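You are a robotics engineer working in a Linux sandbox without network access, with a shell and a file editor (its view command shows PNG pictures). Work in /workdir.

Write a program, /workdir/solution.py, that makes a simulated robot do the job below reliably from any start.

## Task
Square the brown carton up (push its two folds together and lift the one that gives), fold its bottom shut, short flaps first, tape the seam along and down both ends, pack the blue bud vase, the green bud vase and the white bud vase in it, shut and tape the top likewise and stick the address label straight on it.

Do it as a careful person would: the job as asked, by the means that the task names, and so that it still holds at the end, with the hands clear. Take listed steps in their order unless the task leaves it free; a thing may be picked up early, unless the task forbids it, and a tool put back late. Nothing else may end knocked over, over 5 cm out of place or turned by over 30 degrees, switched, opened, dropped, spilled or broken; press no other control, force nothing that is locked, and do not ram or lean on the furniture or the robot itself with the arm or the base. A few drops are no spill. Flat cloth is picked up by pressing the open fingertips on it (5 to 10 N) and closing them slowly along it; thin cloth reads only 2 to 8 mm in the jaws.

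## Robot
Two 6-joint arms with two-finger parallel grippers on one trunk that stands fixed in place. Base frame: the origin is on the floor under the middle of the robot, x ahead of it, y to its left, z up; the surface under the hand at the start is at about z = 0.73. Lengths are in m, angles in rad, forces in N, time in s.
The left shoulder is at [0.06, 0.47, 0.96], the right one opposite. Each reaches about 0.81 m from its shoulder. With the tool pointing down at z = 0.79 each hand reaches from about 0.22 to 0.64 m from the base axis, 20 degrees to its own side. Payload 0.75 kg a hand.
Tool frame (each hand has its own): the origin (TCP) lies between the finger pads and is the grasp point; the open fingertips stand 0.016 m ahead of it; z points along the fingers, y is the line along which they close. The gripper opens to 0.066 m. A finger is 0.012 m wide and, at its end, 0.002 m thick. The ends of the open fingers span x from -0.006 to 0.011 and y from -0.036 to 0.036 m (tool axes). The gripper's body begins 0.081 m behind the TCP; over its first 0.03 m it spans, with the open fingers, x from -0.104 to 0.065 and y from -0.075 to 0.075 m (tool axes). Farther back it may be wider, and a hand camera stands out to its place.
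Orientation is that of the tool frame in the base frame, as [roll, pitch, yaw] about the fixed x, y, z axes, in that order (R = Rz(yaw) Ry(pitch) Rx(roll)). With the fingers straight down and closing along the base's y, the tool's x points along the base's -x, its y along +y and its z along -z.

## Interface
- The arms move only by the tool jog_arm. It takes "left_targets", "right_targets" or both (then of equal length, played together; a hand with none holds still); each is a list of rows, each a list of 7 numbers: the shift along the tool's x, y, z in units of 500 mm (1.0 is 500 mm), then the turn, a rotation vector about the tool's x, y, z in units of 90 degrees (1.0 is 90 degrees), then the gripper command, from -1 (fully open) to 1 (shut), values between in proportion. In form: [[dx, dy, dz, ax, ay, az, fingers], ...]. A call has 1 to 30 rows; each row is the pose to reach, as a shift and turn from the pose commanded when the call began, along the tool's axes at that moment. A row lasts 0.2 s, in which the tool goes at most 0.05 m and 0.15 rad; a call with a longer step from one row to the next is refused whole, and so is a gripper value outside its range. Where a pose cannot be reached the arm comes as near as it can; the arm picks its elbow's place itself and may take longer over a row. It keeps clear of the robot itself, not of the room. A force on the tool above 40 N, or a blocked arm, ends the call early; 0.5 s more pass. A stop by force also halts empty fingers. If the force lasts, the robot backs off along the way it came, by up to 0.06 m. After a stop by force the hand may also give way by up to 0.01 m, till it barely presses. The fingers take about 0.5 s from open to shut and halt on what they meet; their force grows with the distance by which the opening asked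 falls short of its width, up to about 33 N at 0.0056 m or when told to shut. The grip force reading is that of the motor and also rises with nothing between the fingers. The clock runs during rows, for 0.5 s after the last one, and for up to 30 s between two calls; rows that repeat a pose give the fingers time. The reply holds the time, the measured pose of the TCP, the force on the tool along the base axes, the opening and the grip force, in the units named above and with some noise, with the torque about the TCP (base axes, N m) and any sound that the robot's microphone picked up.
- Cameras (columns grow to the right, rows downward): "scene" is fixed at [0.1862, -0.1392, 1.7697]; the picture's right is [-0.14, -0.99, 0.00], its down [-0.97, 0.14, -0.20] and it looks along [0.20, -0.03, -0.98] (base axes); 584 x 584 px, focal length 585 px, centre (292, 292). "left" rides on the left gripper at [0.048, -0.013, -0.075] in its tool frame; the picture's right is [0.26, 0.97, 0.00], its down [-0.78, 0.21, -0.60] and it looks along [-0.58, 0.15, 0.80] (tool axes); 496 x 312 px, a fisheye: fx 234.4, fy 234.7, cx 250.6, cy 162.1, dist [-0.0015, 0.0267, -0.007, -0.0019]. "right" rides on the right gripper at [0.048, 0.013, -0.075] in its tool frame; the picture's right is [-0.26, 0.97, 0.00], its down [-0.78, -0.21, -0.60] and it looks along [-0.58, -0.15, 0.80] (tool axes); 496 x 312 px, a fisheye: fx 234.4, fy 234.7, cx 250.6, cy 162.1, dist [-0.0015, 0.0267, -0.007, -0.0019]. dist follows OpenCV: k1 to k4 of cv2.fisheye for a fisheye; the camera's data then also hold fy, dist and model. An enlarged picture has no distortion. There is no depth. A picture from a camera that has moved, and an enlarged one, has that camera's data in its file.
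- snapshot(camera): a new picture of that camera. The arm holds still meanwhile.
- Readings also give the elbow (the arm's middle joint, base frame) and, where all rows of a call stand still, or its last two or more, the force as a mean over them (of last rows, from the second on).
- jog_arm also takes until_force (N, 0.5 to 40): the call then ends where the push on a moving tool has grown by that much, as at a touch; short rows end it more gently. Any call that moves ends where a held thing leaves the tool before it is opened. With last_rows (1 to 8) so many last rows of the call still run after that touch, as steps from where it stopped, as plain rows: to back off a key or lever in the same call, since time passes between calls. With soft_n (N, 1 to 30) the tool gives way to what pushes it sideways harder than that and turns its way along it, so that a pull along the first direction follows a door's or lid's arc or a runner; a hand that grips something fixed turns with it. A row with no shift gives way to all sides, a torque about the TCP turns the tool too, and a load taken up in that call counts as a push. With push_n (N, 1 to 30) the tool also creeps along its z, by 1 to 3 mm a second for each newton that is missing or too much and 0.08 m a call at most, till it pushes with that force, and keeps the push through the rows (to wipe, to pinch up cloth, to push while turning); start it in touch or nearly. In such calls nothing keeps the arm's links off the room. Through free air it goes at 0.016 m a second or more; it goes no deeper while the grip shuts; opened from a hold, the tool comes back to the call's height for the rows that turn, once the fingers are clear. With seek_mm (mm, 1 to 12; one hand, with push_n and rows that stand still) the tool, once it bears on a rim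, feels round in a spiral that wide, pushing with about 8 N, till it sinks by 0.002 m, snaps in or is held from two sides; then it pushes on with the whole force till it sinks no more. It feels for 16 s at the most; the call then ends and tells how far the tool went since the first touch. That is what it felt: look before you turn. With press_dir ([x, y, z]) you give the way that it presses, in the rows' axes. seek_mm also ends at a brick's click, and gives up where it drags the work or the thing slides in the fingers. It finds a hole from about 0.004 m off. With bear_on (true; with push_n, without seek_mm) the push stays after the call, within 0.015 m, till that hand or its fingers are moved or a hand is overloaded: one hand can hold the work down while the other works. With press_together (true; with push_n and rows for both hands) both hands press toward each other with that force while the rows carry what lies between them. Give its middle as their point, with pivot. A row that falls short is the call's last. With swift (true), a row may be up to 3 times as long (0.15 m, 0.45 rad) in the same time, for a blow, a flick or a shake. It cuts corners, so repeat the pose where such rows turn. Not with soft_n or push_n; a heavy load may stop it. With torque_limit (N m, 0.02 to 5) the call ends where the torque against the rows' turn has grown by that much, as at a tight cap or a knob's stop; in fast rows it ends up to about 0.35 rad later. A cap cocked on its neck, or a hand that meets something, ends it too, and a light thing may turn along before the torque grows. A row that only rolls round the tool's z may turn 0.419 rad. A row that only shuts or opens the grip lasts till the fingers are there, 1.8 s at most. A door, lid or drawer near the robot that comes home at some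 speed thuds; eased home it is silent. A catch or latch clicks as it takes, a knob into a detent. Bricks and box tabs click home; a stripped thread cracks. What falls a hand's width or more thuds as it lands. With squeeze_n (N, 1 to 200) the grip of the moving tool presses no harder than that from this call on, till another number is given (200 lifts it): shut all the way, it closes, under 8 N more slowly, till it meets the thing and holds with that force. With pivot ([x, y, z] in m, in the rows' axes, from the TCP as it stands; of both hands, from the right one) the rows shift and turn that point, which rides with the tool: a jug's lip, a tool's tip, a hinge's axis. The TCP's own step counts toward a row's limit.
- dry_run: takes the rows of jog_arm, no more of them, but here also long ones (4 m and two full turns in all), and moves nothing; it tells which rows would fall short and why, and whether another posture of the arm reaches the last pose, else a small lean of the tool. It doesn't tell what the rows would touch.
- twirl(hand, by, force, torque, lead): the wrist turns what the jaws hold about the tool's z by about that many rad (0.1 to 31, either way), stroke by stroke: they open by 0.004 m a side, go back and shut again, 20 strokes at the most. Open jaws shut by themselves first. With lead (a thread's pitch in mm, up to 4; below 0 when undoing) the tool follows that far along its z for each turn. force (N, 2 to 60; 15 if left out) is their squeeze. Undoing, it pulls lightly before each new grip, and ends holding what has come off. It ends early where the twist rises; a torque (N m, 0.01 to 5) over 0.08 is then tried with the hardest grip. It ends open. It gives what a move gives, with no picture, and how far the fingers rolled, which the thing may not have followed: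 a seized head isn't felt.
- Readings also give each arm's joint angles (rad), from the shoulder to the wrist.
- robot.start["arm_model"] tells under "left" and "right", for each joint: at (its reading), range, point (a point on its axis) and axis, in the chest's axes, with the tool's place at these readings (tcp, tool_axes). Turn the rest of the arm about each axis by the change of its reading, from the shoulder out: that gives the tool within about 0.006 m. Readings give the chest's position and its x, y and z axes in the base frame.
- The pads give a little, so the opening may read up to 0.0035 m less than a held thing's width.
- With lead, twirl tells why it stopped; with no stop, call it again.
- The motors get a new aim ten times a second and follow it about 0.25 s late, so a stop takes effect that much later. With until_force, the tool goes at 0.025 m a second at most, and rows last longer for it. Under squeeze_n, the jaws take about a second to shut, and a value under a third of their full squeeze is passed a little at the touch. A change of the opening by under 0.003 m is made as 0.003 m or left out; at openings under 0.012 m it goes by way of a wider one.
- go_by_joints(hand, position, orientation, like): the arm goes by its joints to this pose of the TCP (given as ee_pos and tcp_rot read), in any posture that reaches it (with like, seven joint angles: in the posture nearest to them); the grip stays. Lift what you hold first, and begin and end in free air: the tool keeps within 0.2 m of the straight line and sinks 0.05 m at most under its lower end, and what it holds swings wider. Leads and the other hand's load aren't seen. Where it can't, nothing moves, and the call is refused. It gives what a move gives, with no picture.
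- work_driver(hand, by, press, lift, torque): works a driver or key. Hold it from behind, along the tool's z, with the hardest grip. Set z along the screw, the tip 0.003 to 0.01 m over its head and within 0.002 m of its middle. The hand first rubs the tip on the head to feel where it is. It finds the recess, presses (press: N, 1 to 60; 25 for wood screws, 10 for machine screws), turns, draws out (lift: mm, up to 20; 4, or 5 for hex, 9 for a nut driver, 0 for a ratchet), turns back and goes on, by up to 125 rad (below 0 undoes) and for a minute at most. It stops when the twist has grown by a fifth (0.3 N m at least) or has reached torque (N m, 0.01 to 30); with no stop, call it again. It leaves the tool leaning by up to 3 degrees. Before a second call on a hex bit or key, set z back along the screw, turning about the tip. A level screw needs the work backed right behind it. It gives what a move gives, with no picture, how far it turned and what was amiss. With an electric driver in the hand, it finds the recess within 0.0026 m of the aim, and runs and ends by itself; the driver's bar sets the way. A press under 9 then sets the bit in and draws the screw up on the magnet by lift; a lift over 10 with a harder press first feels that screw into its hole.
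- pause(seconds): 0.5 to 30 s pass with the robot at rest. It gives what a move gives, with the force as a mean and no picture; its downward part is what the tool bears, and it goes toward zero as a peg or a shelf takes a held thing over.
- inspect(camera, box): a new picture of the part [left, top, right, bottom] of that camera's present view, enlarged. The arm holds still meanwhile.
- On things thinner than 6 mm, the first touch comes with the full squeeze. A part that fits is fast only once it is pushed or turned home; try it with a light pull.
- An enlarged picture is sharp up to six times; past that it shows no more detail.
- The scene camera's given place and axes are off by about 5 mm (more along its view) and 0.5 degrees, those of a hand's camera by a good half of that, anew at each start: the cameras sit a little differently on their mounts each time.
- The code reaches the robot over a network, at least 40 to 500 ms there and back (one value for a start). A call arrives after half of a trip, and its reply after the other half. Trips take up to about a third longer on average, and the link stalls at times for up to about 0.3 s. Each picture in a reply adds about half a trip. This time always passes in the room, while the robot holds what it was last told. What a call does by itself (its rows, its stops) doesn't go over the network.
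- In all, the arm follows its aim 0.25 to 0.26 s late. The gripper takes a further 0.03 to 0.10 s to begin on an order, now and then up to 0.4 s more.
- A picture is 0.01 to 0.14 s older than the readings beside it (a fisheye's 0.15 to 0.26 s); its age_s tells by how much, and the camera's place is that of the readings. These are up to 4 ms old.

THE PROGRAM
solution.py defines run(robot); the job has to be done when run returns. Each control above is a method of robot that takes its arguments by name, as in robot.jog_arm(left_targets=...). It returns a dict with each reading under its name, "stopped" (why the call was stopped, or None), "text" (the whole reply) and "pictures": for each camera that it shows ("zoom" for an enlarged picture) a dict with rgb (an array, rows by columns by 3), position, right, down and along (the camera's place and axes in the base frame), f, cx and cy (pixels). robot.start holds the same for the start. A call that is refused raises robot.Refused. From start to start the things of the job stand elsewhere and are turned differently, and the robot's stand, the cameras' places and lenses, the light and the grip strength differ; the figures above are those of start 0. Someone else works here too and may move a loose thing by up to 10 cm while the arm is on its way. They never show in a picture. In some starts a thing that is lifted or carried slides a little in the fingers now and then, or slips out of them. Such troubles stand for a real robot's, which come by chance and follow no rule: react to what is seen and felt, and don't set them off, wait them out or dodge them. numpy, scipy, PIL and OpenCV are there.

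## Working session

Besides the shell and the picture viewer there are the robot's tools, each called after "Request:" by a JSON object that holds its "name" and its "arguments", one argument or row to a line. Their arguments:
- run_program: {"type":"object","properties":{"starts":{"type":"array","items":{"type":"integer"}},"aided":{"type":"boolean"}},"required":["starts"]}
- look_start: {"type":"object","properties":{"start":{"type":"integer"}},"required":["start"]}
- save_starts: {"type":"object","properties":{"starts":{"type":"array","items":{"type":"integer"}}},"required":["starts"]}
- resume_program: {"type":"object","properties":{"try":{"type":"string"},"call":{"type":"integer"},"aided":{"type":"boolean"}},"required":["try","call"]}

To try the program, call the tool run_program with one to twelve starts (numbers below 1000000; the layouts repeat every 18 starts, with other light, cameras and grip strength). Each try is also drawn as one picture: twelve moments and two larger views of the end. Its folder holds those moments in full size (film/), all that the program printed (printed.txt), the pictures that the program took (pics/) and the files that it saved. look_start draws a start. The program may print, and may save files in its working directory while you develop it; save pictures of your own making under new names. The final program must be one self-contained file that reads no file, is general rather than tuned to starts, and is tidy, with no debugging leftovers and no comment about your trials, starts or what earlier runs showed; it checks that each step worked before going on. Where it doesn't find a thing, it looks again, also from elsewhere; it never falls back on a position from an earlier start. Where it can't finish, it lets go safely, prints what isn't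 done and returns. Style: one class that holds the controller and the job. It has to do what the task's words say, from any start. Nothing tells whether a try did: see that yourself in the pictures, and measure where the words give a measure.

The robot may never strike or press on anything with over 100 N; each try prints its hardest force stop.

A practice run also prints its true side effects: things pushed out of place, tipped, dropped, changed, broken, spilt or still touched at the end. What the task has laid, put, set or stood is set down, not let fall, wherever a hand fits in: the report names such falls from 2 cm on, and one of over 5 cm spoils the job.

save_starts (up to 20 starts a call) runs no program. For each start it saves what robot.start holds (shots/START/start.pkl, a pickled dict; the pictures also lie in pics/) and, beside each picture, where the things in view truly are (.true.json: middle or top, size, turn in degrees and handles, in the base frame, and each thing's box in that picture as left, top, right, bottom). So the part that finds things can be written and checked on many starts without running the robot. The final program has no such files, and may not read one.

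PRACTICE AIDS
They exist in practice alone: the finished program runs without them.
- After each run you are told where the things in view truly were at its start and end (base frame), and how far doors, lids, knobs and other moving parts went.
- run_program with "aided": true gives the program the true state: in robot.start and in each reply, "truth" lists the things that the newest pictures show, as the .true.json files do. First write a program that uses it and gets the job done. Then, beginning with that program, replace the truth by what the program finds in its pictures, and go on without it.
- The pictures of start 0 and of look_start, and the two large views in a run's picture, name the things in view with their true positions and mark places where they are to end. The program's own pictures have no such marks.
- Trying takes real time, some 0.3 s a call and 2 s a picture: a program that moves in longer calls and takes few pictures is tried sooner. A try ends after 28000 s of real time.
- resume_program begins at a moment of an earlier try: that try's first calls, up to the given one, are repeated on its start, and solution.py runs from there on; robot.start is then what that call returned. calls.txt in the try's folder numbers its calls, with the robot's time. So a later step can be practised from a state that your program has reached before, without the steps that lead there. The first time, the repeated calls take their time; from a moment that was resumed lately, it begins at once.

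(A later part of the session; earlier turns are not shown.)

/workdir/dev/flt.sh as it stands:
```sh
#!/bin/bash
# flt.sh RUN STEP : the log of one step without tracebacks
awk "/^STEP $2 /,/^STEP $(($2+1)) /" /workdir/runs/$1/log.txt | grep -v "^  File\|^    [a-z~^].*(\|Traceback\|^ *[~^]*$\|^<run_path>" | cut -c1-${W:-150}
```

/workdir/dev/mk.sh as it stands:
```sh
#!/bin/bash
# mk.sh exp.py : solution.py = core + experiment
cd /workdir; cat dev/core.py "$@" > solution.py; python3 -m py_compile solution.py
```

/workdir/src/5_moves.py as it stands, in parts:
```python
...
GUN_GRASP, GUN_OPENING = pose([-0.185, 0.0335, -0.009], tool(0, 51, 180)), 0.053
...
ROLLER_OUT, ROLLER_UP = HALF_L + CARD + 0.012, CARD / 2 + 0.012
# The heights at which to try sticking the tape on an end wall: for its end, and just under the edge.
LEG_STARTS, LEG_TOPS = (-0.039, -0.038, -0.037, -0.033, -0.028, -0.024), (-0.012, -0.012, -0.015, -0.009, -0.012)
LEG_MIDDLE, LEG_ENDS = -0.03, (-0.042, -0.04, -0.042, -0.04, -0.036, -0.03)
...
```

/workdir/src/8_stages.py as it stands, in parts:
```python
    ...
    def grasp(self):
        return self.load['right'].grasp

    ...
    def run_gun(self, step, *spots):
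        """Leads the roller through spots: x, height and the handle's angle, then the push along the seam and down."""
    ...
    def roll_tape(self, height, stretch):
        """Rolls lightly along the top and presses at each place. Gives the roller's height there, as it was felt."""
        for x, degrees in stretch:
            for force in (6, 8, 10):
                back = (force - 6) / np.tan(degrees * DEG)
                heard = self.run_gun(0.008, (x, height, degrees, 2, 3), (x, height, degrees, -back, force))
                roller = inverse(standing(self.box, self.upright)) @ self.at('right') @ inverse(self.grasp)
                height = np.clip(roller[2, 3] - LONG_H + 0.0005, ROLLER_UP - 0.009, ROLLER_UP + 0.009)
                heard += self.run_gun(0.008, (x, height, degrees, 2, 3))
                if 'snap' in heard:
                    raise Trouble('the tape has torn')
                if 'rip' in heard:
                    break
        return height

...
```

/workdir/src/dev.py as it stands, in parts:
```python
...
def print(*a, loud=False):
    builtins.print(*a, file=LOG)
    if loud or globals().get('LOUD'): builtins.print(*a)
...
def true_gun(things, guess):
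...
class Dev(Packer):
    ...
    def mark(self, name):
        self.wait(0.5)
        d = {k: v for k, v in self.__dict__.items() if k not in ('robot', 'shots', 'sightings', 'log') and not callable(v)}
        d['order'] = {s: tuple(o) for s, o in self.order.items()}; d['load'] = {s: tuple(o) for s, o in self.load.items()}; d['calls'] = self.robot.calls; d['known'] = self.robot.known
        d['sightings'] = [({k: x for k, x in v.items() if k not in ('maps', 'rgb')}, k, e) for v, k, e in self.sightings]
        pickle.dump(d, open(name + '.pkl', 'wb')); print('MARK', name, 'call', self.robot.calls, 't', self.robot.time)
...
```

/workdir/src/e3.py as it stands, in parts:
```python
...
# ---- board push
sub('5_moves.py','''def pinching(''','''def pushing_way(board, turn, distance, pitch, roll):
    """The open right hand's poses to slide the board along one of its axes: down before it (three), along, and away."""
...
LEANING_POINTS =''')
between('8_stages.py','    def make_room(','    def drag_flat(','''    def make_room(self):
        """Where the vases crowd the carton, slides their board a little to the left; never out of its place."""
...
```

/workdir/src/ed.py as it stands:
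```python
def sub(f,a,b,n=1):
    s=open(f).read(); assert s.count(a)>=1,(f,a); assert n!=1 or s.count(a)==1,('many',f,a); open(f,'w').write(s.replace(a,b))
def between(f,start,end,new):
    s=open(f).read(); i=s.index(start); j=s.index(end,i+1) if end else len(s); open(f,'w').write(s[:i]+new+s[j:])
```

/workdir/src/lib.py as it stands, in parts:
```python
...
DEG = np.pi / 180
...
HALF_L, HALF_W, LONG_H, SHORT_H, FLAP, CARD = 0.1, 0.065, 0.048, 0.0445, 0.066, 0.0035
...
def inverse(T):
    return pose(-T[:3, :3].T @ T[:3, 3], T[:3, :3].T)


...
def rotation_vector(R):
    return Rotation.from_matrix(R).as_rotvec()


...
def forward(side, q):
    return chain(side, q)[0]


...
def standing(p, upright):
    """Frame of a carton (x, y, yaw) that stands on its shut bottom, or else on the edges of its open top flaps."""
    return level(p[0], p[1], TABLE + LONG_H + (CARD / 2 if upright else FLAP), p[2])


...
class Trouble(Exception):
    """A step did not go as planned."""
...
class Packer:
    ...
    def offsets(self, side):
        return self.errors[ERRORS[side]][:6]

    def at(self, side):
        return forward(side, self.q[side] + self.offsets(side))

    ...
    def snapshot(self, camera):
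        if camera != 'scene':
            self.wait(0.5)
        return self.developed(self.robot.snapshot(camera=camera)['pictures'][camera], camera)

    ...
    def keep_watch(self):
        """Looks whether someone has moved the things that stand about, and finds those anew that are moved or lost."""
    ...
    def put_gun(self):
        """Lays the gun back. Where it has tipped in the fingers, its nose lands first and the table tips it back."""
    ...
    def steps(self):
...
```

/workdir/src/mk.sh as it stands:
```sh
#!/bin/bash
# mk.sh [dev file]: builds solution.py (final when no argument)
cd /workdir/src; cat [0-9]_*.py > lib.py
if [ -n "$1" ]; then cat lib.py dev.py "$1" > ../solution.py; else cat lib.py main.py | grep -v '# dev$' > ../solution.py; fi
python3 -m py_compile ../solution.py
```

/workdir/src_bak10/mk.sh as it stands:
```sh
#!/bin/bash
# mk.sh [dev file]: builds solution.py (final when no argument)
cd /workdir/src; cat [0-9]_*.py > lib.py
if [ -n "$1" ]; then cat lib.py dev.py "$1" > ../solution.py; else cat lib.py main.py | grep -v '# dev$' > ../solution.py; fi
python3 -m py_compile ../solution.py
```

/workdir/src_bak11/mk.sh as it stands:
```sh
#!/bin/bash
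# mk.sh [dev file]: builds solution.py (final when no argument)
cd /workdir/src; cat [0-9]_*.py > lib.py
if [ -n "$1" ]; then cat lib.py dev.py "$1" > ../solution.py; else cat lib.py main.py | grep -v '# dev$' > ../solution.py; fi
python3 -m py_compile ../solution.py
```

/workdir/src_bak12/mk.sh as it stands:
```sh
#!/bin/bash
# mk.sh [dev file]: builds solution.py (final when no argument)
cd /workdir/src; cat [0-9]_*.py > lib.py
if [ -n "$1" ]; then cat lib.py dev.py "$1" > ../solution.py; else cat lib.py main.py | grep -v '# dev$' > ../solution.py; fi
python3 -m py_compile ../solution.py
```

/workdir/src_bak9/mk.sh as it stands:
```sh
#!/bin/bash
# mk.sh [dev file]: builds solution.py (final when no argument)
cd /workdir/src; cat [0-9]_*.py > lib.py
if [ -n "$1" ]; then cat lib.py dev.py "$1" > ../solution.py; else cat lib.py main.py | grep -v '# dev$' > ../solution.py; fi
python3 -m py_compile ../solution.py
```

View /workdir/view/a.png

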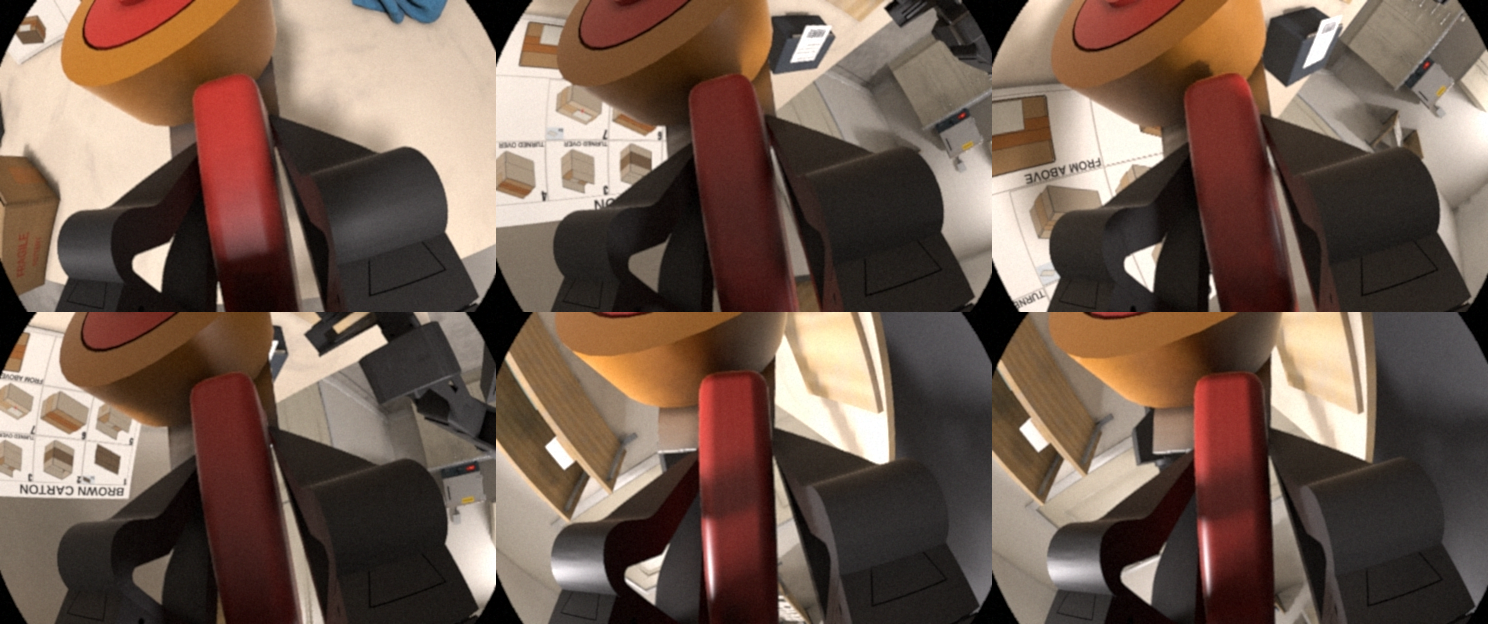

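```bash
cd /workdir/src; cat x/r1.py x/all.py; cat dev.py; grep "MARK" ../runs/147_start4054/log.txt | tr '\n' ' '
```

```text
STATE='133_start4032/m5'
def experiment(J):
    k=J.count; J.count-=1
    name,step=J.steps()[k]
    print('done',J.attempt(name,step),loud=True)

def experiment(J):
    J.work()


# ================================================================ development only
import pickle, time, traceback, builtins
LOG = open('log.txt', 'w', buffering=1)
def print(*a, loud=False):
    builtins.print(*a, file=LOG)
    if loud or globals().get('LOUD'): builtins.print(*a)
np.set_printoptions(precision=3, suppress=True, linewidth=200)


def true_box(things):
    A, B = [], []
    side = {'left': (-0.10175, 0, 0.0445), 'right': (0.10175, 0, 0.0445), 'front': (0, 0.06675, 0.048), 'back': (0, -0.06675, 0.048)}
    for t in things:
        w = t['name'].split()
        if w[:2] != ['brown', 'carton'] or w[-1] == 'inside': continue
        x, y, h = side['front' if len(w) == 2 else w[2]]
        if w[-1] == 'flap': A.append([x, y, h if w[3] == 'top' else -h]); B.append(t['pivot'])
        else: A.append([x, y, 0]); B.append(t['centre'])
    if len(A) < 3: return None
    A, B = np.array(A), np.array(B); R = Rotation.align_vectors(B - B.mean(0), A - A.mean(0))[0].as_matrix()
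    return pose(B.mean(0) - R @ A.mean(0), R)


def true_gun(things, guess):
    g = [t for t in things if t['name'] == 'red tape gun']
    if not g: return None
    g = g[0]
    def T(v): return pose(guess[:3, 3] + v[:3], Rotation.from_rotvec(v[3:]).as_matrix() @ guess[:3, :3])
    def f(v):
        G = T(v); x = G[:3, 0]
        r = [G[:3] @ [-0.1415, 0.051, 0, 1] - g['centre'], G[:3] @ [-0.2345, 0.0335, 0, 1] - g['handles'][0], [0.1 * (np.arccos(G[2, 2]) - g['tilt'] * DEG)], 0.002 * v[3:], [0.1 * (x[1] * np.cos(g['yaw'] * DEG) - x[0] * np.sin(g['yaw'] * DEG))]]
        r.append([0.5 * (np.abs(G[2, :3]) @ [0.307, 0.125, 0.058] - g['foot_top_z'][1] + g['foot_top_z'][0])])
        return np.concatenate(r)
    return T(min((least_squares(f, np.r_[0, 0, 0, guess[:3, 1] * a]) for a in (0.01, 0.3, -0.3)), key=lambda r: r.cost).x)


class Spy:
    """Passes calls on to the robot and keeps the last reply, the truth and the time."""
    def __init__(self, robot):
        self.inner, self.start, self.Refused = robot, robot.start, robot.Refused
        self.things, self.known, self.time, self.calls, self.last = [], {}, 0, 0, robot.start
    def __getattr__(self, name):
        def call(**k):
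            try: r = getattr(self.inner, name)(**k)
            except self.Refused as e:
                print('   refused', name, str(e)[:120]); raise
            self.calls += 1; self.time = r.get('time', self.time)
            if 'left_ee_pos' in r: self.last = r
            if r.get('truth'):
                self.things = r['truth']
                for t in r['truth']: self.known[t['name']] = t
            extra = [l[:150] for l in r['text'].split('\n') if l and ('reach' in l or not l.startswith(('left', 'right', 'time', 'chest', 'stops so far', 'heard: rip')))]
            if extra and name in ('jog_arm', 'go_by_joints'): print('   >>', self.calls, extra)
            return r
        return call


class Dev(Packer):
    def __init__(self, robot, state=None):
        self.shots = []; self.tag = ''; self.log = []
        super().__init__(Spy(robot))
        if state:
            d = pickle.load(open('/workdir/runs/' + state + '.pkl', 'rb')); self.robot.calls = d.pop('calls'); self.robot.known = d.pop('known')
            d['order'] = {s: Order(*o) for s, o in d['order'].items()}
            d['load'] = {s: Load(*o) for s, o in d['load'].items()}
            self.__dict__.update(d); self.stands = d.get('stands', self.box is not None)
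            if self.leads['left'][1, 1] > 0.011: self.leads = {side: np.zeros((2, 6)) for side in SIDES}
            if 'STOOD' in globals(): self.__dict__.update(STOOD)
    def developed(self, picture, camera):
        v = super().developed(picture, camera)
        with open('shots.stream', 'ab') as f: pickle.dump(dict({k: x for k, x in v.items() if k != 'maps'}, call=self.robot.calls, truth=self.robot.things, tag=self.tag, errors=self.errors.copy(), white=np.median(self.whites[camera], axis=0) if self.whites[camera] else np.ones(3), qs=dict(self.q)), f)
        return v
    def play(self, orders, *a, **k):
        super().play(orders, *a, **k); self.jot(orders, 'jog')
    def send_by_joints(self, side, order):
        r = super().send_by_joints(side, order); self.jot([side], 'joints'); return r
    def jot(self, sides, how):
        r = self.robot.last
        self.log += [(s, how, self.q[s].copy(), tuple(self.order[s]), np.r_[r[s + '_force'], r[s + '_wrist_torque']], self.tag, self.load[s].mass) for s in sides]
    def mark(self, name):
        self.wait(0.5)
        d = {k: v for k, v in self.__dict__.items() if k not in ('robot', 'shots', 'sightings', 'log') and not callable(v)}
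        d['order'] = {s: tuple(o) for s, o in self.order.items()}; d['load'] = {s: tuple(o) for s, o in self.load.items()}; d['calls'] = self.robot.calls; d['known'] = self.robot.known
        d['sightings'] = [({k: x for k, x in v.items() if k not in ('maps', 'rgb')}, k, e) for v, k, e in self.sightings]
        pickle.dump(d, open(name + '.pkl', 'wb')); print('MARK', name, 'call', self.robot.calls, 't', self.robot.time)
    def note(self, *what): print('  ', *what)
    def attempt(self, name, step):
        self.tag = name; self.count = getattr(self, 'count', -1) + 1; self.mark('m%d' % self.count); print('STEP', self.count, name)
        try: return super().attempt(name, step)
        finally:
            self.see('after'); self.vrep()
            if self.box is not None and 'label' in name: self.lab('label')
    def recover(self):
        print('TROUBLE', self.count, 'call', self.robot.calls, traceback.format_exc().strip().split('\n')[-1][-90:], loud=True); print(traceback.format_exc()[-900:]); self.rep(); self.see('trouble', half=0.4)
        print('  things', [(t['name'], t['centre'], t.get('tilt')) for t in self.robot.things if 'carton' not in t['name']])
        try: return super().recover()
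        except Exception: print('IN RECOVER', traceback.format_exc()[-500:]); raise
    def save(self):
        pickle.dump(dict(shots=self.shots, errors=self.errors, known=self.robot.known, log=self.log), open('shots.pkl', 'wb'))
    def flaps(self):
        return ' '.join(''.join(w[0] for w in t['name'].split()[2:]) + '=%.1f' % t['now'] for t in sorted(self.robot.things, key=lambda t: t['name']) if 'now' in t)
    def grasp_from_truth(self):
        G0 = self.at('right') @ inverse(self.grasp); G = true_gun(self.robot.things, G0); B = true_box(self.robot.things)
        if G is None or B is None: return print('   gun unseen')
        G = shifted(G, standing(self.box, self.upright)[:3, 3] - B[:3, 3]) if not hasattr(self, 'gauge') else shifted(G, self.gauge)
        D = inverse(G0) @ G
        print('    gun slip', np.round(rotation_vector(D[:3, :3]) / DEG, 1), np.round(D[:3, 3] * 1000), 'roller', apply(inverse(standing(self.box, self.upright)), G[:3, 3]) - LONG_H * Z, self.opening['right'], len(self.heard), self.heard[-1:])
        return G
    def lab(self, tag):
        self.zoom(standing(self.box, True)[:3, 3] + 0.05 * Z, 0.12); B = true_box(self.robot.things)
        for t in self.robot.things:
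            if t['name'] == 'address label' and B is not None:
                B = B @ pose(0 * Z, spin(2, np.pi * (B[:3, 0] @ toward(self.box[2]) < 0)))
                print('   ', tag, np.round(1000 * (apply(inverse(B), t['centre']) - (LONG_H + CARD / 2) * Z), 1), 'yaw %.1f' % ((t['yaw'] - bearing(B[:3, 0]) / DEG) % 180 - 90), t['tilt'], t['foot_top_z'], 'box', B[:2, 3], round(bearing(B[:3, 0]) / DEG, 1))
    def vrep(self):
        B = true_box(self.robot.things)
        if B is not None and self.box is not None:
            if B[2, 2] < 0: return
            B = B @ pose(0 * Z, spin(2, np.pi * (B[:3, 0] @ toward(self.box[2]) < 0)))
            print('    vases', *[(np.round(1000 * (apply(inverse(B), t['centre']) + (LONG_H - CARD / 2 - 0.035) * Z)).astype(int).tolist(), t['tilt']) for t in self.robot.things if t['name'] == 'bud vase'])
    def legs(self, views, frame, side):
        for view in views:
            v = self.true(view)[0]; d = np.arange(0.004, 0.06, 0.002); spots = grid([-SIGN[side] * (HALF_L + CARD)], [0], LONG_H - d)
            middle, *sides = (np.mean([np.log(colours_at(v, apply(frame, spots + (y + e) * Y))) @ [1, -1, 0] for e in np.linspace(-0.006, 0.006, 7)], axis=0) for y in (0.005, -0.04, 0.04))
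            print('    leg', side, ''.join('#' if c > 0.035 else '.' for c in middle - np.maximum(*sides)), '(4mm + 2mm each)')
            yield view
    def rep(self, tag=''):
        r = self.robot.last
        print(' ', tag, *[f"{s[0]} {tip_of(self.at(s))} e{np.round((self.at(s) - self.goal(s))[:3, 3] * 1000).astype(int)} F{np.round(r[s + '_force']).astype(int)}" for s in SIDES])
    def see(self, tag='', at=(0.39, -0.2, 0.82), half=0.22):
        self.tag = tag; self.zoom(np.array(at), half); B = true_box(self.robot.things)
        print(f' [{self.robot.time:.0f}] {tag}:', self.flaps(), '' if B is None else f'box {B[:3, 3]} yaw {bearing(B[:3, 0]) / DEG:.1f} z {B[:3, 2].round(2)}')
        return B


def run(robot):
    job = Dev(robot, globals().get('STATE'))
    t0 = time.time()
    try: experiment(job)
    except Exception: print(traceback.format_exc()[-600:], loud=True)
    finally: job.save(); print('end', job.robot.time, 'calls', job.robot.calls, 'real %.0f' % (time.time() - t0), 'step', getattr(job, 'count', None), 'MB', __import__('resource').getrusage(0).ru_maxrss // 1024, loud=True)

MARK m0 call 1 t 1.1 MARK m1 call 72 t 91.9 MARK m2 call 165 t 281.6 MARK m3 call 200 t 328.9 MARK m4 call 241 t 385.7 MARK m5 call 395 t 675.3 MARK m6 call 713 t 1158.4 MARK m7 call 778 t 1260.9 MARK m8 call 819 t 1318.3 MARK m9 call 895 t 1419.8 MARK m10 call 946 t 1482.8 MARK m11 call 997 t 1543.9 MARK m12 call 1055 t 1667.9 MARK m13 call 1244 t 1942.1 MARK m14 call 1336 t 2092.1 
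```

```bash
cd /workdir; cp -r src src_bak13; cd src; python3 - <<'EOF'
from ed import *
sub('8_stages.py', """        for x, degrees in stretch:
            for force in (6, 8, 10):
                back = (force - 6) / np.tan(degrees * DEG)
                heard = self.run_gun(0.008, (x, height, degrees, 2, 3), (x, height, degrees, -back, force))
                roller = inverse(standing(self.box, self.upright)) @ self.at('right') @ inverse(self.grasp)
                height = np.clip(roller[2, 3] - LONG_H + 0.0005, ROLLER_UP - 0.009, ROLLER_UP + 0.009)
                heard += self.run_gun(0.008, (x, height, degrees, 2, 3))
                if 'snap' in heard:
                    raise Trouble('the tape has torn')
""", """        for x, degrees in stretch:
            torn = 'snap' in self.run_gun(0.008, (x, height, degrees, 2, 3))
            for force in (6, 8, 10):
                heard = self.run_gun(0.008, (x, height, degrees, (6 - force) / np.tan(degrees * DEG), force))
                roller = inverse(standing(self.box, self.upright)) @ self.at('right') @ inverse(self.grasp)
                height = np.clip(roller[2, 3] - LONG_H + 0.0005, ROLLER_UP - 0.009, ROLLER_UP + 0.009)
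                heard += self.run_gun(0.008, (x, height, degrees, 2, 3))
                if torn or 'snap' in heard:
                    raise Trouble('the tape has torn')
""")
sub('5_moves.py', "LEG_STARTS, LEG_TOPS = (-0.039, -0.038, -0.037, -0.033, -0.028, -0.024), (-0.012, -0.012, -0.015, -0.009, -0.012)",
 "LEG_STARTS = (-0.039, -0.038, -0.037, -0.033, -0.028, -0.024)\nLEG_TOPS = (-0.012, -0.012, -0.015, -0.009, -0.012, -0.019, -0.024)")
EOF
cat > x/w1.py <<'EOF'
STATE='147_start4054/m12'
def inhand(J, tag):
    J.snapshot('right')
    G0 = J.at('right') @ inverse(J.grasp); G = true_gun(J.robot.things, G0)
    if G is None: return print('   INHAND', tag, 'unseen')
    H = inverse(G) @ J.at('right'); D = inverse(GUN_GRASP) @ H; E = inverse(GUN_GRASP) @ J.grasp
    print('   INHAND', tag, J.robot.calls, 'tcp in gun', np.round(1000*H[:3,3]), 'rot', np.round(rotation_vector(D[:3,:3])/DEG,1), '| est', np.round(1000*J.grasp[:3,3]), np.round(rotation_vector(E[:3,:3])/DEG,1), 'open', J.opening['right'], 'up in gun', np.round(G[2,:3],2), 'z %.3f' % G[2,3], loud=True)
def experiment(J):
    k=J.count; J.count-=1
    mg=J.measure_grasp
    def measure(*a):
        mg(*a); inhand(J,'m')
    J.measure_grasp=measure
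    trace=J.trace; put=J.put_gun
    def slow(side,q):
        start = J.order[side].aim + J.offsets(side)
        for qq in np.linspace(start,q,2+int(np.abs(q-start).max()/0.5))[1:]:
            trace(side,qq); inhand(J,'t')
    def putting():
        J.mark('taped'); J.trace=slow
        try: put()
        finally: J.trace=trace
        raise KeyboardInterrupt
    J.put_gun=putting
    name,step=J.steps()[k]
    try: J.keep_watch(); step()
    except KeyboardInterrupt: pass
EOF
./mk.sh x/w1.py; grep -n "LEG_TOPS" [0-9]_*.py
```

```text
5_moves.py:282:LEG_TOPS = (-0.012, -0.012, -0.015, -0.009, -0.012, -0.019, -0.024)
5_moves.py:314:    return max((q[2] for q in postures('right', frame @ gun_at(-0.14, LEG_TOPS[0], degrees) @ grasp)), default=0.0)
8_stages.py:365:            if 'snap' not in self.dab(-1, lean, LEG_TOPS):
8_stages.py:389:        self.dab(1, 23, LEG_TOPS)
```

Request:
{"name": "resume_program", "arguments": {
  "try": "147_start4054",
  "call": 1055,
  "aided": true
}}

```text
start 4054: the program ran to its end; ended at 1905 s after 175 calls; force stops 0; side effects: none; picture: runs/148_start4054/film.png
truly, at the start (base frame, m): bud vase middle [0.444, 0.028, 0.777], turned 8.0 degrees; brown carton inside top [0.432, -0.264, 0.798], turned -113.0 degrees; bud vase middle [0.35, 0.006, 0.777], turned 8.0 degrees; bud vase middle [0.414, -0.064, 0.777], turned 8.0 degrees; address label middle [0.581, -0.046, 0.805], turned -61.0 degrees; vase board middle [0.403, -0.022, 0.736], turned -172.0 degrees; brown carton back bottom flap middle [0.346, -0.369, 0.74], turned to 0.0 degrees (shut 90.0, open 0.0); label feeder middle [0.609, -0.03, 0.767], turned -61.0 degrees; brown carton back wall middle [0.421, -0.4, 0.74], turned to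 178.0 degrees (shut 90.0, open 0.0); brown carton left bottom flap middle [0.414, -0.218, 0.738], turned to 0.0 degrees (shut 90.0, open 0.0); brown carton front bottom flap middle [0.396, -0.249, 0.732], turned to 0.0 degrees (shut 90.0, open 0.0); brown carton left wall middle [0.485, -0.248, 0.738], turned to 2.0 degrees (shut 90.0, open 0.0); brown carton back top flap middle [0.496, -0.432, 0.74], turned to 0.0 degrees (shut 90.0, open 0.0); brown carton front top flap middle [0.546, -0.312, 0.732], turned to 0.0 degrees (shut 90.0, open 0.0); brown carton left top flap middle [0.556, -0.278, 0.738], turned to 0.0 degrees (shut 90.0, open 0.0); red tape gun middle [0.475, -0.626, 0.759], turned 4.0 degrees
truly, at the end (base frame, m): brown carton middle [0.444, -0.165, 0.78], turned -38.0 degrees; bud vase middle [0.385, -0.207, 0.77], turned 27.0 degrees; address label middle [0.581, -0.046, 0.805], turned -61.0 degrees; red tape gun middle [0.487, -0.635, 0.759], turned 2.0 degrees; brown carton front top flap middle [0.424, -0.191, 0.828], turned to 90.4 degrees (shut 90.0, open 0.0); brown carton left top flap middle [0.35, -0.176, 0.824], turned to 90.0 degrees (shut 90.0, open 0.0); label feeder middle [0.609, -0.03, 0.767], turned -61.0 degrees; brown carton right top flap middle [0.458, -0.261, 0.824], turned to 90.0 degrees (shut 90.0, open 0.0); brown carton back top flap middle [0.384, -0.245, 0.828], turned to 89.9 degrees (shut 90.0, open 0.0); vase board middle [0.398, 0.019, 0.736], turned -173.0 degrees; brown carton left wall middle [0.324, -0.156, 0.78], turned to 88.9 degrees (shut 90.0, open 0.0); brown carton front bottom flap middle [0.424, -0.191, 0.732], turned to 90.0 degrees (shut 90.0, open 0.0); brown carton right wall middle [0.485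, -0.281, 0.78], turned to 88.9 degrees (shut 90.0, open 0.0); brown carton right bottom flap middle [0.458, -0.261, 0.735], turned to 89.7 degrees (shut 90.0, open 0.0); brown carton back wall middle [0.364, -0.272, 0.78], turned to 91.1 degrees (shut 90.0, open 0.0); blue t-shirt middle [0.678, -0.876, 0.762], its own corners (two of the hem, then the upper outer ends) [[0.599, -0.88, 0.731], [0.671, -0.872, 0.731], [0.727, -0.974, 0.731], [0.623, -0.799, 0.731]], the middle of its top edge [0.762, -0.898, 0.735], 20% lying open
truly, parts that move: brown carton back bottom flap turns from 90 (shut) to 0 (open) degrees: 0 at the start, -28.2 to 90.8 on the way, 90 at the end; brown carton back wall turns from 90 (shut) to 0 (open) degrees: 178 at the start, 45 to 178 on the way, 91.1 at the end; brown carton left bottom flap turns from 90 (shut) to 0 (open) degrees: 0 at the start, 0 to 140.5 on the way, 89.7 at the end; brown carton front bottom flap turns from 90 (shut) to 0 (open) degrees: 0 at the start, -23.5 to 90.6 on the way, 90 at the end; brown carton left wall turns from 90 (shut) to 0 (open) degrees: 2 at the start, 2 to 135.1 on the way, 88.9 at the end; brown carton back top flap turns from 90 (shut) to 0 (open) degrees: 0 at the start, -24.3 to 90.4 on the way, 89.9 at the end; brown carton front top flap turns from 90 (shut) to 0 (open) degrees: 0 at the start, -23.2 to 90.4 on the way, 90.4 at the end; brown carton left top flap turns from 90 (shut) to 0 (open) degrees: 0 at the start, 0 to 138.7 on the way, 90 at the end
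n gun [-0.85 -0.53 -0.02] z 0.811
   INHAND m 1138 tcp in gun [-190.   33.  -10.] rot [1.2 8.2 1.1] | est [-188.   31.  -11.] [-0.   7.6 -0.9] open 0.022 up in gun [-1.    0.07 -0.02] z 0.842
   INHAND m 1159 tcp in gun [-190.   34.  -10.] rot [-0.3  8.  -0.1] | est [-189.   31.  -11.] [-0.3  8.6 -1.1] open 0.022 up in gun [-0.81  0.59  0.  ] z 0.842
   INHAND m 1168 tcp in gun [-191.   34.   -9.] rot [ 2.2  8.  -3.9] | est [-189.   30.  -12.] [ 0.2 10.9 -4.6] open 0.0227 up in gun [-0.44  0.9   0.  ] z 0.805
   INHAND m 1174 tcp in gun [-191.   34.   -9.] rot [ 3.7  7.5 -5.6] | est [-189.   29.  -11.] [ 0.3 11.3 -7.4] open 0.0234 up in gun [-0.43  0.9   0.05] z 0.806
   INHAND m 1180 tcp in gun [-190.   35.   -9.] rot [ 3.3  7.1 -6.2] | est [-189.   29.  -12.] [ 0.4 11.  -7.8] open 0.0234 up in gun [-0.39  0.92  0.07] z 0.810
   INHAND m 1186 tcp in gun [-190.   34.   -9.] rot [ 3.3  7.5 -6.4] | est [-189.   29.  -11.] [ 0.5 10.5 -7.9] open 0.0234 up in gun [-0.39  0.92  0.07] z 0.816
   INHAND m 1192 tcp in gun [-190.   34.   -9.] rot [ 3.4  7.  -6.6] | est [-189.   29.  -11.] [ 0.7 10.3 -7.9] open 0.0234 up in gun [-0.42  0.9   0.07] z 0.796
   INHAND m 1198 tcp in gun [-191.   34.   -9.] rot [ 3.6  7.5 -6.1] | est [-189.   29.  -11.] [ 0.8 10.4 -7.9] open 0.0234 up in gun [-0.47  0.88  0.07] z 0.783
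   INHAND m 1205 tcp in gun [-191.   32.  -10.] rot [ 4.4  8.9 -5.5] | est [-189.   29.  -11.] [ 0.8 11.2 -7.5] open 0.0234 up in gun [-0.94  0.33  0.05] z 0.886
   INHAND t 1209 tcp in gun [-191.   32.   -9.] rot [ 4.3  8.8 -4.8] | est [-189.   29.  -11.] [ 0.8 11.2 -7.5] open 0.0234 up in gun [-0.95  0.29 -0.09] z 0.940
   INHAND t 1212 tcp in gun [-191.   32.  -10.] rot [ 0.8  9.1 -2. ] | est [-189.   29.  -11.] [ 0.8 11.2 -7.5] open 0.022 up in gun [-0.97 -0.23  0.09] z 0.891
   INHAND t 1215 tcp in gun [-191.   33.  -10.] rot [-0.3  9.3 -1.2] | est [-189.   29.  -11.] [ 0.8 11.2 -7.5] open 0.022 up in gun [-0.68 -0.6   0.42] z 0.929
   INHAND t 1218 tcp in gun [-191.   33.  -10.] rot [ 0.1  9.3 -0.6] | est [-189.   29.  -11.] [ 0.8 11.2 -7.5] open 0.022 up in gun [-0.23 -0.6   0.77] z 1.007
   INHAND t 1221 tcp in gun [-190.   34.  -11.] rot [ 0.4  9.3 -0.5] | est [-189.   29.  -11.] [ 0.8 11.2 -7.5] open 0.022 up in gun [ 0.11 -0.22  0.97] z 1.053
   INHAND t 1224 tcp in gun [-190.   34.  -11.] rot [ 0.5  9.  -0.5] | est [-189.   29.  -11.] [ 0.8 11.2 -7.5] open 0.022 up in gun [-0.16  0.01  0.99] z 0.846
end 1905.1 calls 1230 real 217 step 11 MB 162
```

```bash
cd /workdir/src; grep "MARK\|^   gun \[" ../runs/148_start4054/log.txt | cut -c1-100 | tail -42; cat > x/w2.py <<'EOF'
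STATE='148_start4054/taped'
def experiment(J):
    trace=J.trace
    def tr(side,q):
        start = J.order[side].aim + J.offsets(side)
        print('trace',start,q,loud=True)
        qs=np.linspace(start,q,12)
        for T in forward(side,qs):
            G=T@inverse(J.grasp); print('   ',T[:3,3],'roller',G[:3,3],'up',G[2,:3],loud=True)
        trace(side,q)
    J.trace=tr
    J.put_gun()
EOF
./mk.sh x/w2.py
```

```text
   gun [ -0.14   -0.039 120.   ] [-0.14   0.002 -0.04 ] ['heard: rip']
   gun [ -0.14   -0.012 124.   ] [-0.139 -0.002 -0.01 ] []
   gun [ -0.14   -0.012 124.   ] [-0.139  0.001 -0.012] ['heard: rip']
   gun [-0.09   0.017 85.   ] [-0.093 -0.001  0.018] []
   gun [-0.09   0.013 85.     2.     3.   ] [-0.088 -0.005  0.016] ['heard: rip']
   gun [-0.09   0.013 85.     0.     6.   ] [-0.087 -0.005  0.015] []
   gun [-0.09   0.016 85.     2.     3.   ] [-0.085  0.     0.015] ['heard: rip']
   gun [-0.05   0.016 85.     2.     3.   ] [-0.048  0.001  0.015] []
   gun [-0.05   0.016 85.     0.     6.   ] [-0.047  0.001  0.015] ['heard: rip']
   gun [-0.05   0.016 85.     2.     3.   ] [-0.047  0.002  0.016] []
   gun [-0.01   0.016 85.     2.     3.   ] [-0.009  0.001  0.016] []
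   gun [-0.01   0.016 85.     0.     6.   ] [-0.009  0.002  0.015] ['heard: rip']
   gun [-0.01   0.016 85.     2.     3.   ] [-0.009  0.002  0.016] []
   gun [ 0.023  0.016 82.     2.     3.   ] [ 0.025 -0.     0.016] []
   gun [ 0.023  0.016 82.     0.     6.   ] [0.023 0.001 0.016] []
   gun [ 0.023  0.017 82.     2.     3.   ] [0.024 0.002 0.016] []
   gun [ 0.023  0.017 82.    -0.281  8.   ] [0.024 0.002 0.016] ['heard: rip']
   gun [ 0.023  0.017 82.     2.     3.   ] [0.025 0.003 0.016] []
   gun [ 0.057  0.017 69.     2.     3.   ] [ 0.059 -0.002  0.016] []
   gun [ 0.057  0.017 69.     0.     6.   ] [ 0.057 -0.     0.016] ['heard: rip']
   gun [ 0.057  0.017 69.     2.     3.   ] [0.056 0.    0.016] []
   gun [ 0.09   0.017 57.     2.     3.   ] [ 0.092 -0.     0.016] []
   gun [ 0.09   0.017 57.     0.     6.   ] [ 0.091 -0.     0.016] []
   gun [ 0.09   0.016 57.     2.     3.   ] [ 0.091 -0.001  0.015] []
   gun [ 0.09   0.016 57.    -1.299  8.   ] [0.087 0.001 0.016] ['heard: rip']
   gun [ 0.09   0.016 57.     2.     3.   ] [ 0.088 -0.     0.016] []
   gun [ 0.097  0.016 55.     2.     3.   ] [ 0.098 -0.001  0.016] []
   gun [ 0.136  0.02  40.   ] [ 0.132 -0.001  0.025] []
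   gun [ 0.14  -0.012 23.   ] [ 0.137 -0.001 -0.007] []
   gun [ 0.14  -0.012 23.   ] [ 0.136  0.004 -0.009] []
   gun [ 0.14  -0.012 23.   ] [ 0.138  0.002 -0.009] []
   gun [ 0.14  -0.012 23.   ] [ 0.137  0.003 -0.009] []
   gun [ 0.14  -0.015 23.   ] [ 0.137  0.003 -0.013] []
   gun [ 0.14  -0.015 23.   ] [ 0.136  0.002 -0.01 ] []
   gun [ 0.14  -0.009 23.   ] [ 0.138 -0.002 -0.002] []
   gun [ 0.14  -0.009 23.   ] [ 0.136  0.002 -0.005] ['heard: rip']
   gun [ 0.14 -0.03 25.  ] [ 0.137  0.    -0.024] []
   gun [ 0.14 -0.03 25.  ] [ 0.136  0.    -0.026] []
   gun [ 0.14  -0.042 28.   ] [ 0.136  0.003 -0.038] []
   gun [ 0.14  -0.042 28.   ] [ 0.136  0.002 -0.038] ['heard: rip']
   gun [ 0.19   0.036 45.   ] [ 0.188 -0.     0.038] ['heard: snap']
MARK taped call 1206 t 1869.4
```

Request:
{"name": "resume_program", "arguments": {
  "try": "148_start4054",
  "call": 1206
}}

```text
start 4054: the program ran to its end; ended at 1894 s after 10 calls; force stops 0; side effects: none; picture: runs/149_start4054/film.png
truly, at the start (base frame, m): bud vase middle [0.444, 0.028, 0.777], turned 8.0 degrees; brown carton inside top [0.432, -0.264, 0.798], turned -113.0 degrees; bud vase middle [0.35, 0.006, 0.777], turned 8.0 degrees; bud vase middle [0.414, -0.064, 0.777], turned 8.0 degrees; address label middle [0.581, -0.046, 0.805], turned -61.0 degrees; vase board middle [0.403, -0.022, 0.736], turned -172.0 degrees; brown carton back bottom flap middle [0.346, -0.369, 0.74], turned to 0.0 degrees (shut 90.0, open 0.0); label feeder middle [0.609, -0.03, 0.767], turned -61.0 degrees; brown carton back wall middle [0.421, -0.4, 0.74], turned to 178.0 degrees (shut 90.0, open 0.0); brown carton left bottom flap middle [0.414, -0.218, 0.738], turned to 0.0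 degrees (shut 90.0, open 0.0); brown carton front bottom flap middle [0.396, -0.249, 0.732], turned to 0.0 degrees (shut 90.0, open 0.0); brown carton left wall middle [0.485, -0.248, 0.738], turned to 2.0 degrees (shut 90.0, open 0.0); brown carton back top flap middle [0.496, -0.432, 0.74], turned to 0.0 degrees (shut 90.0, open 0.0); brown carton front top flap middle [0.546, -0.312, 0.732], turned to 0.0 degrees (shut 90.0, open 0.0); brown carton left top flap middle [0.556, -0.278, 0.738], turned to 0.0 degrees (shut 90.0, open 0.0); red tape gun middle [0.475, -0.626, 0.759], turned 4.0 degrees
truly, at the end (base frame, m): brown carton middle [0.442, -0.163, 0.78], turned -38.0 degrees; address label middle [0.581, -0.046, 0.805], turned -61.0 degrees; red tape gun middle [0.496, -0.633, 0.759], turned 3.0 degrees; brown carton front top flap middle [0.422, -0.189, 0.828], turned to 90.4 degrees (shut 90.0, open 0.0); brown carton left top flap middle [0.348, -0.174, 0.824], turned to 90.0 degrees (shut 90.0, open 0.0); label feeder middle [0.609, -0.03, 0.767], turned -61.0 degrees; brown carton right top flap middle [0.456, -0.259, 0.824], turned to 90.1 degrees (shut 90.0, open 0.0); brown carton back top flap middle [0.382, -0.244, 0.828], turned to 89.9 degrees (shut 90.0, open 0.0); vase board middle [0.398, 0.019, 0.736], turned -173.0 degrees; brown carton left wall middle [0.321, -0.154, 0.78], turned to 88.9 degrees (shut 90.0, open 0.0); brown carton right wall middle [0.482, -0.279, 0.78], turned to 88.9 degrees (shut 90.0, open 0.0); brown carton back wall middle [0.362, -0.27, 0.78], turned to 91.1 degrees (shut 90.0, open 0.0); blue t-shirt middle [0.678, -0.876, 0.762], its own corners (two of the hem, then the upper outer ends) [[0.599, -0.88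, 0.731], [0.671, -0.872, 0.731], [0.727, -0.974, 0.731], [0.623, -0.799, 0.731]], the middle of its top edge [0.762, -0.898, 0.735], 20% lying open
truly, parts that move: brown carton back bottom flap turns from 90 (shut) to 0 (open) degrees: 0 at the start, 0 to 90 on the way, 90 at the end; brown carton back wall turns from 90 (shut) to 0 (open) degrees: 178 at the start, 91 to 178 on the way, 91.1 at the end; brown carton left bottom flap turns from 90 (shut) to 0 (open) degrees: 0 at the start, 0 to 0 on the way, 0 at the end; brown carton front bottom flap turns from 90 (shut) to 0 (open) degrees: 0 at the start, 0 to 90 on the way, 90 at the end; brown carton left wall turns from 90 (shut) to 0 (open) degrees: 2 at the start, 2 to 89 on the way, 88.9 at the end; brown carton back top flap turns from 90 (shut) to 0 (open) degrees: 0 at the start, -10.5 to 90.4 on the way, 89.9 at the end; brown carton front top flap turns from 90 (shut) to 0 (open) degrees: 0 at the start, -10.5 to 90.4 on the way, 90.4 at the end; brown carton left top flap turns from 90 (shut) to 0 (open) degrees: 0 at the start, 0 to 90.7 on the way, 90 at the end
7] up [-0.946  0.305 -0.112]
    [ 0.258 -0.147  1.121] roller [ 0.289 -0.155  0.932] up [-0.946  0.299 -0.124]
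    [ 0.257 -0.149  1.126] roller [ 0.289 -0.155  0.937] up [-0.946  0.294 -0.137]
    [ 0.256 -0.151  1.131] roller [ 0.289 -0.155  0.942] up [-0.946  0.288 -0.149]
trace [ 1.296 -0.386  1.975 -0.699  0.926  0.436] [-0.646 -0.17   2.22   1.174  0.452  1.432]
    [ 0.256 -0.151  1.131] roller [ 0.289 -0.155  0.942] up [-0.946  0.288 -0.149]
    [ 0.29  -0.174  1.103] roller [ 0.286 -0.159  0.912] up [-0.993  0.075 -0.088]
    [ 0.32 -0.2   1.08] roller [ 0.289 -0.155  0.896] up [-0.991 -0.135 -0.004]
    [ 0.349 -0.229  1.062] roller [ 0.307 -0.146  0.894] up [-0.94  -0.326  0.102]
    [ 0.376 -0.261  1.048] roller [ 0.341 -0.139  0.904] up [-0.846 -0.483  0.227]
    [ 0.403 -0.298  1.038] roller [ 0.394 -0.145  0.923] up [-0.717 -0.595  0.364]
    [ 0.427 -0.341  1.031] roller [ 0.459 -0.171  0.948] up [-0.564 -0.652  0.506]
    [ 0.448 -0.391  1.026] roller [ 0.529 -0.225  0.976] up [-0.401 -0.65   0.645]
    [ 0.463 -0.449  1.023] roller [ 0.593 -0.309  1.003] up [-0.242 -0.59   0.77 ]
    [ 0.469 -0.514  1.021] roller [ 0.637 -0.422  1.026] up [-0.099 -0.476  0.874]
    [ 0.463 -0.585  1.018] roller [ 0.651 -0.555  1.041] up [ 0.016 -0.318  0.948]
    [ 0.442 -0.658  1.015] roller [ 0.627 -0.697  1.047] up [ 0.094 -0.13   0.987]
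trace [-0.646 -0.17   2.22   1.174  0.452  1.432] [-0.646  0.18   2.22   1.174  0.452  1.432]
    [ 0.442 -0.658  1.015] roller [ 0.627 -0.697  1.047] up [ 0.094 -0.13   0.987]
    [ 0.443 -0.659  1.002] roller [ 0.629 -0.699  1.028] up [ 0.067 -0.113  0.991]
    [ 0.444 -0.659  0.988] roller [ 0.63  -0.7    1.009] up [ 0.041 -0.096  0.995]
    [ 0.445 -0.66   0.975] roller [ 0.631 -0.701  0.99 ] up [ 0.014 -0.079  0.997]
    [ 0.445 -0.66   0.961] roller [ 0.632 -0.701  0.972] up [-0.013 -0.061  0.998]
    [ 0.445 -0.66   0.948] roller [ 0.632 -0.701  0.953] up [-0.039 -0.044  0.998]
    [ 0.445 -0.659  0.935] roller [ 0.632 -0.701  0.934] up [-0.066 -0.027  0.997]
    [ 0.444 -0.659  0.921] roller [ 0.631 -0.7    0.915] up [-0.093 -0.009  0.996]
    [ 0.443 -0.658  0.908] roller [ 0.629 -0.699  0.896] up [-0.119  0.008  0.993]
    [ 0.441 -0.657  0.895] roller [ 0.627 -0.698  0.877] up [-0.146  0.026  0.989]
    [ 0.439 -0.655  0.881] roller [ 0.625 -0.696  0.858] up [-0.172  0.043  0.984]
    [ 0.437 -0.654  0.868] roller [ 0.622 -0.694  0.84 ] up [-0.198  0.06   0.978]
end 1893.6 calls 1216 real 14 step 11 MB 120
```

```bash
cd /workdir; grep -h "out of reach" runs/*/log.txt | grep ">>" | sed 's/.*hand out of reach//; s/[0-9.]\+/N/g' | cut -c1-150 | sort | uniq -c | sort -rn | head; sed -n 150,162p runs/147_start4061/calls.txt; W=200 dev/flt.sh 147_start4061 2 | head -3; grep -A12 "TROUBLE 2" runs/147_start4061/log.txt | cut -c1-140; sed -n '/^def standing_way/,/^def /p' src/5_moves.py
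```

```text
      3 , approached as far as the arm can: row N (row N: the arm would meet the robot's body; short by N m and N rad)"]
      1 , approached as far as the arm can: row N (row N: the arm can't take that pose from this posture; short by N m and N rad)"]
      1 , approached as far as the arm can: row N (row N: the arm can't take that pose from this posture; short by N m and N rad"]
150 267.4 s snapshot
151 271.4 s go_by_joints
152 271.6 s inspect
153 273.2 s jog_arm
154 275.2 s jog_arm
155 276.7 s jog_arm
156 278.0 s pause
157 283.9 s jog_arm
158 286.5 s jog_arm
159 287.5 s go_by_joints
160 288.6 s go_by_joints
161 288.8 s inspect
162 291.3 s jog_arm
STEP 2 standing the carton
   watch [0.0, 0.0, 0.0, 0.0, 0.0]
   site [ 0.39  -0.215  2.478] 0.010885904022030757
TROUBLE 2 call 160 <run_path>.Trouble: an arm fell short of a pose
Traceback (most recent call last):
  File "solution.py", line 2543, in attempt
    step()
    ~~~~^^
  File "solution.py", line 2430, in stand
    self.stand_carton()
    ~~~~~~~~~~~~~~~~~^^
  File "solution.py", line 1827, in stand_carton
    self.fingers('right', 0.033)
    ~~~~~~~~~~~~^^^^^^^^^^^^^^^^
  File "solution.py", line 1308, in fingers
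    self.play({side: [self.order[side]] * 2}, squeeze_n=squeeze)
def standing_way(tube, frame, roll, skew, pitch):
    """That hand's poses to the lying carton's upper flap (four), on till the carton stands in a frame, and away."""
    hinge = apply(lying(*tube), [HALF_W * np.cos(tube[3]), HALF_W * np.sin(tube[3]) + CARD / 2, LONG_H])
    end = apply(frame, [0, -HALF_W - CARD / 2, LONG_H - 0.0005])
    heading, turned, top = tube[2] + np.pi / 2, bearing(-frame[:3, 1]), max(end[2], 0.86) + 0.073
    back = 0.05 * toward(heading)
    spots = [(hinge + offset, heading, pitch) for offset in (0.06 * Z - back, -0.008 * Z - back, -0.008 * Z, 0 * Z)]
    spots += [([*hinge[:2], top], heading, 70), ([*end[:2], top], turned, 97), (end, turned, 95),
              (end + 0.09 * Z, turned, 85)]
    return [pinching(*spot, roll, skew) for spot in spots]


OPENING_POSES = [lifter(0.255, 0), *map(raising, (20, 45, 70, 90)), *map(bending, (90, 112, 135))]
FLAT_POINTS = grid(np.linspace(-0.165, 0.165, 12), np.linspace(-0.114, 0.114, 9), [0.006])
BOARD_POINTS = grid(*[np.linspace(-1, 1, 11)] * 2, [0]) * BOARD_HALF
LEFT_WALL = grid(np.linspace(0, 0.13, 8), np.linspace(-0.112, 0.112, 11), [0])
LEANING_POINTS = np.vstack(LEFT_WALL @ spin(1, np.arange(92, 137, 11) * DEG)) + [-0.103, 0, 0]


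def squaring_margins(place, site, blocks):
```

```bash
cd /workdir; for d in runs/1{29,33,35,36,47}_start*; do f=$d/log.txt; echo -n "$(basename $d | sed 's/.*start//'): "; grep -A1 "^  tuck" $f | grep "still" | sed 's/.*still \[\([^]]*\)\].*\] \(.\{3,4\}\).*/\1 \2/' | awk '{printf "(%.0f %.0f %s) ", $1,$2,$3}'; echo; done | paste - - | column -t -s$'\t'; sed -n '/^def tucking/,/^def /p;/^def folding_short/,/^def /p' src/5_moves.py
```

```text
def folding_short(side, degrees, gap=0.0):
    flap, R = (NEAR, tool(np.pi, 40)) if side == 'left' else (FAR, tool(0, np.interp(degrees, [0, 90], [62, 85]), 90))
    spot, push = on_flap(flap, degrees, 0.045, gap + 0.0025)
    return tip_at(spot, R), push


def tucking(flap, x, depth, force=0, opening=TUCKING):
def tucking(flap, x, depth, force=0, opening=TUCKING):
    """The right hand upright astride an end wall, its inner fingertip on the short flap so far from the middle."""
    middle = toward(flap * np.pi / 2) * (x + opening / 2) + [0, -0.002, SHORT_H - depth]
    return tip_at(middle, tool(0, 90, 90)), -Z * force


def folding_long(side, degrees, gap=0.0):bash: column: command not found
```

```bash
cd /workdir; for d in runs/1{29,33,35,36,47}_start*; do f=$d/log.txt; echo -n "$(basename $d | sed 's/.*start//'): "; grep -A1 "^  tuck" $f | grep "still" | sed 's/.*still \[\([^]]*\)\].*\] \(.\{3,4\}\).*/\1 \2/' | awk '{printf "(%.0f %.0f %s) ", $1,$2,$3}'; echo; done | paste - - 
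```

```text
4042: (-6 5 0.83) (0 -0 0.98) 	4043: (1 -0 0.85) (-1 1 0.98) 
4044: (-9 8 0.75) (-0 -0 0.86) 	4045: (-9 7 0.89) (1 0 0.98) 
4046: (-2 2 0.75) (0 0 1.0) 	4047: (-3 5 0.99) (1 -0 0.98) 
4030: (-4 4 0.80) (0 1 0.94) 	4031: (-4 4 0.96) (0 -1 0.94) (0 0 0.94) 
4032: (-1 2 0.91) 	4033: (-9 9 0.99) (-3 2 0.96) 
4034: (-7 5 0.82) (0 -0 1.0) 	4035: (-3 3 0.77) (-1 -1 0.96) 
4036: (-10 7 0.85) (-1 0 0.89) 	4037: (-4 4 0.96) (-0 0 0.98) 
4038: (-7 8 0.89) (-1 -0 0.95) 	4039: (-2 0 0.77) (-0 0 0.93) 
4040: (-1 3 0.85) (0 -1 0.96) 	4041: (-8 5 0.74) (-1 -1 0.89) 
4048: (-3 4 0.83) (-0 -0 0.9) 	4049: (-7 9 0.83) (1 0 1.0) 
4050: (1 -1 0.82) (-0 0 1.0) 	4055: (-13 9 0.89) (-1 0 0.95) 
4059: (-7 6 0.76) (0 1 0.87) 	4062: (-8 9 0.89) 
4052: (-6 4 0.90) (-0 -1 0.97) 	4054: (-2 2 0.28) (-14 9 0.89) (0 0 0.97) 
4058: (-5 4 0.93) (-1 0 0.96) 	4060: (-7 7 0.85) (-0 -1 0.73) 
4061: (-14 13 0.83) (-9 10 0.91) (-0 0 0.98) 	4063: (-8 6 0.85) (0 -1 0.96) 
```

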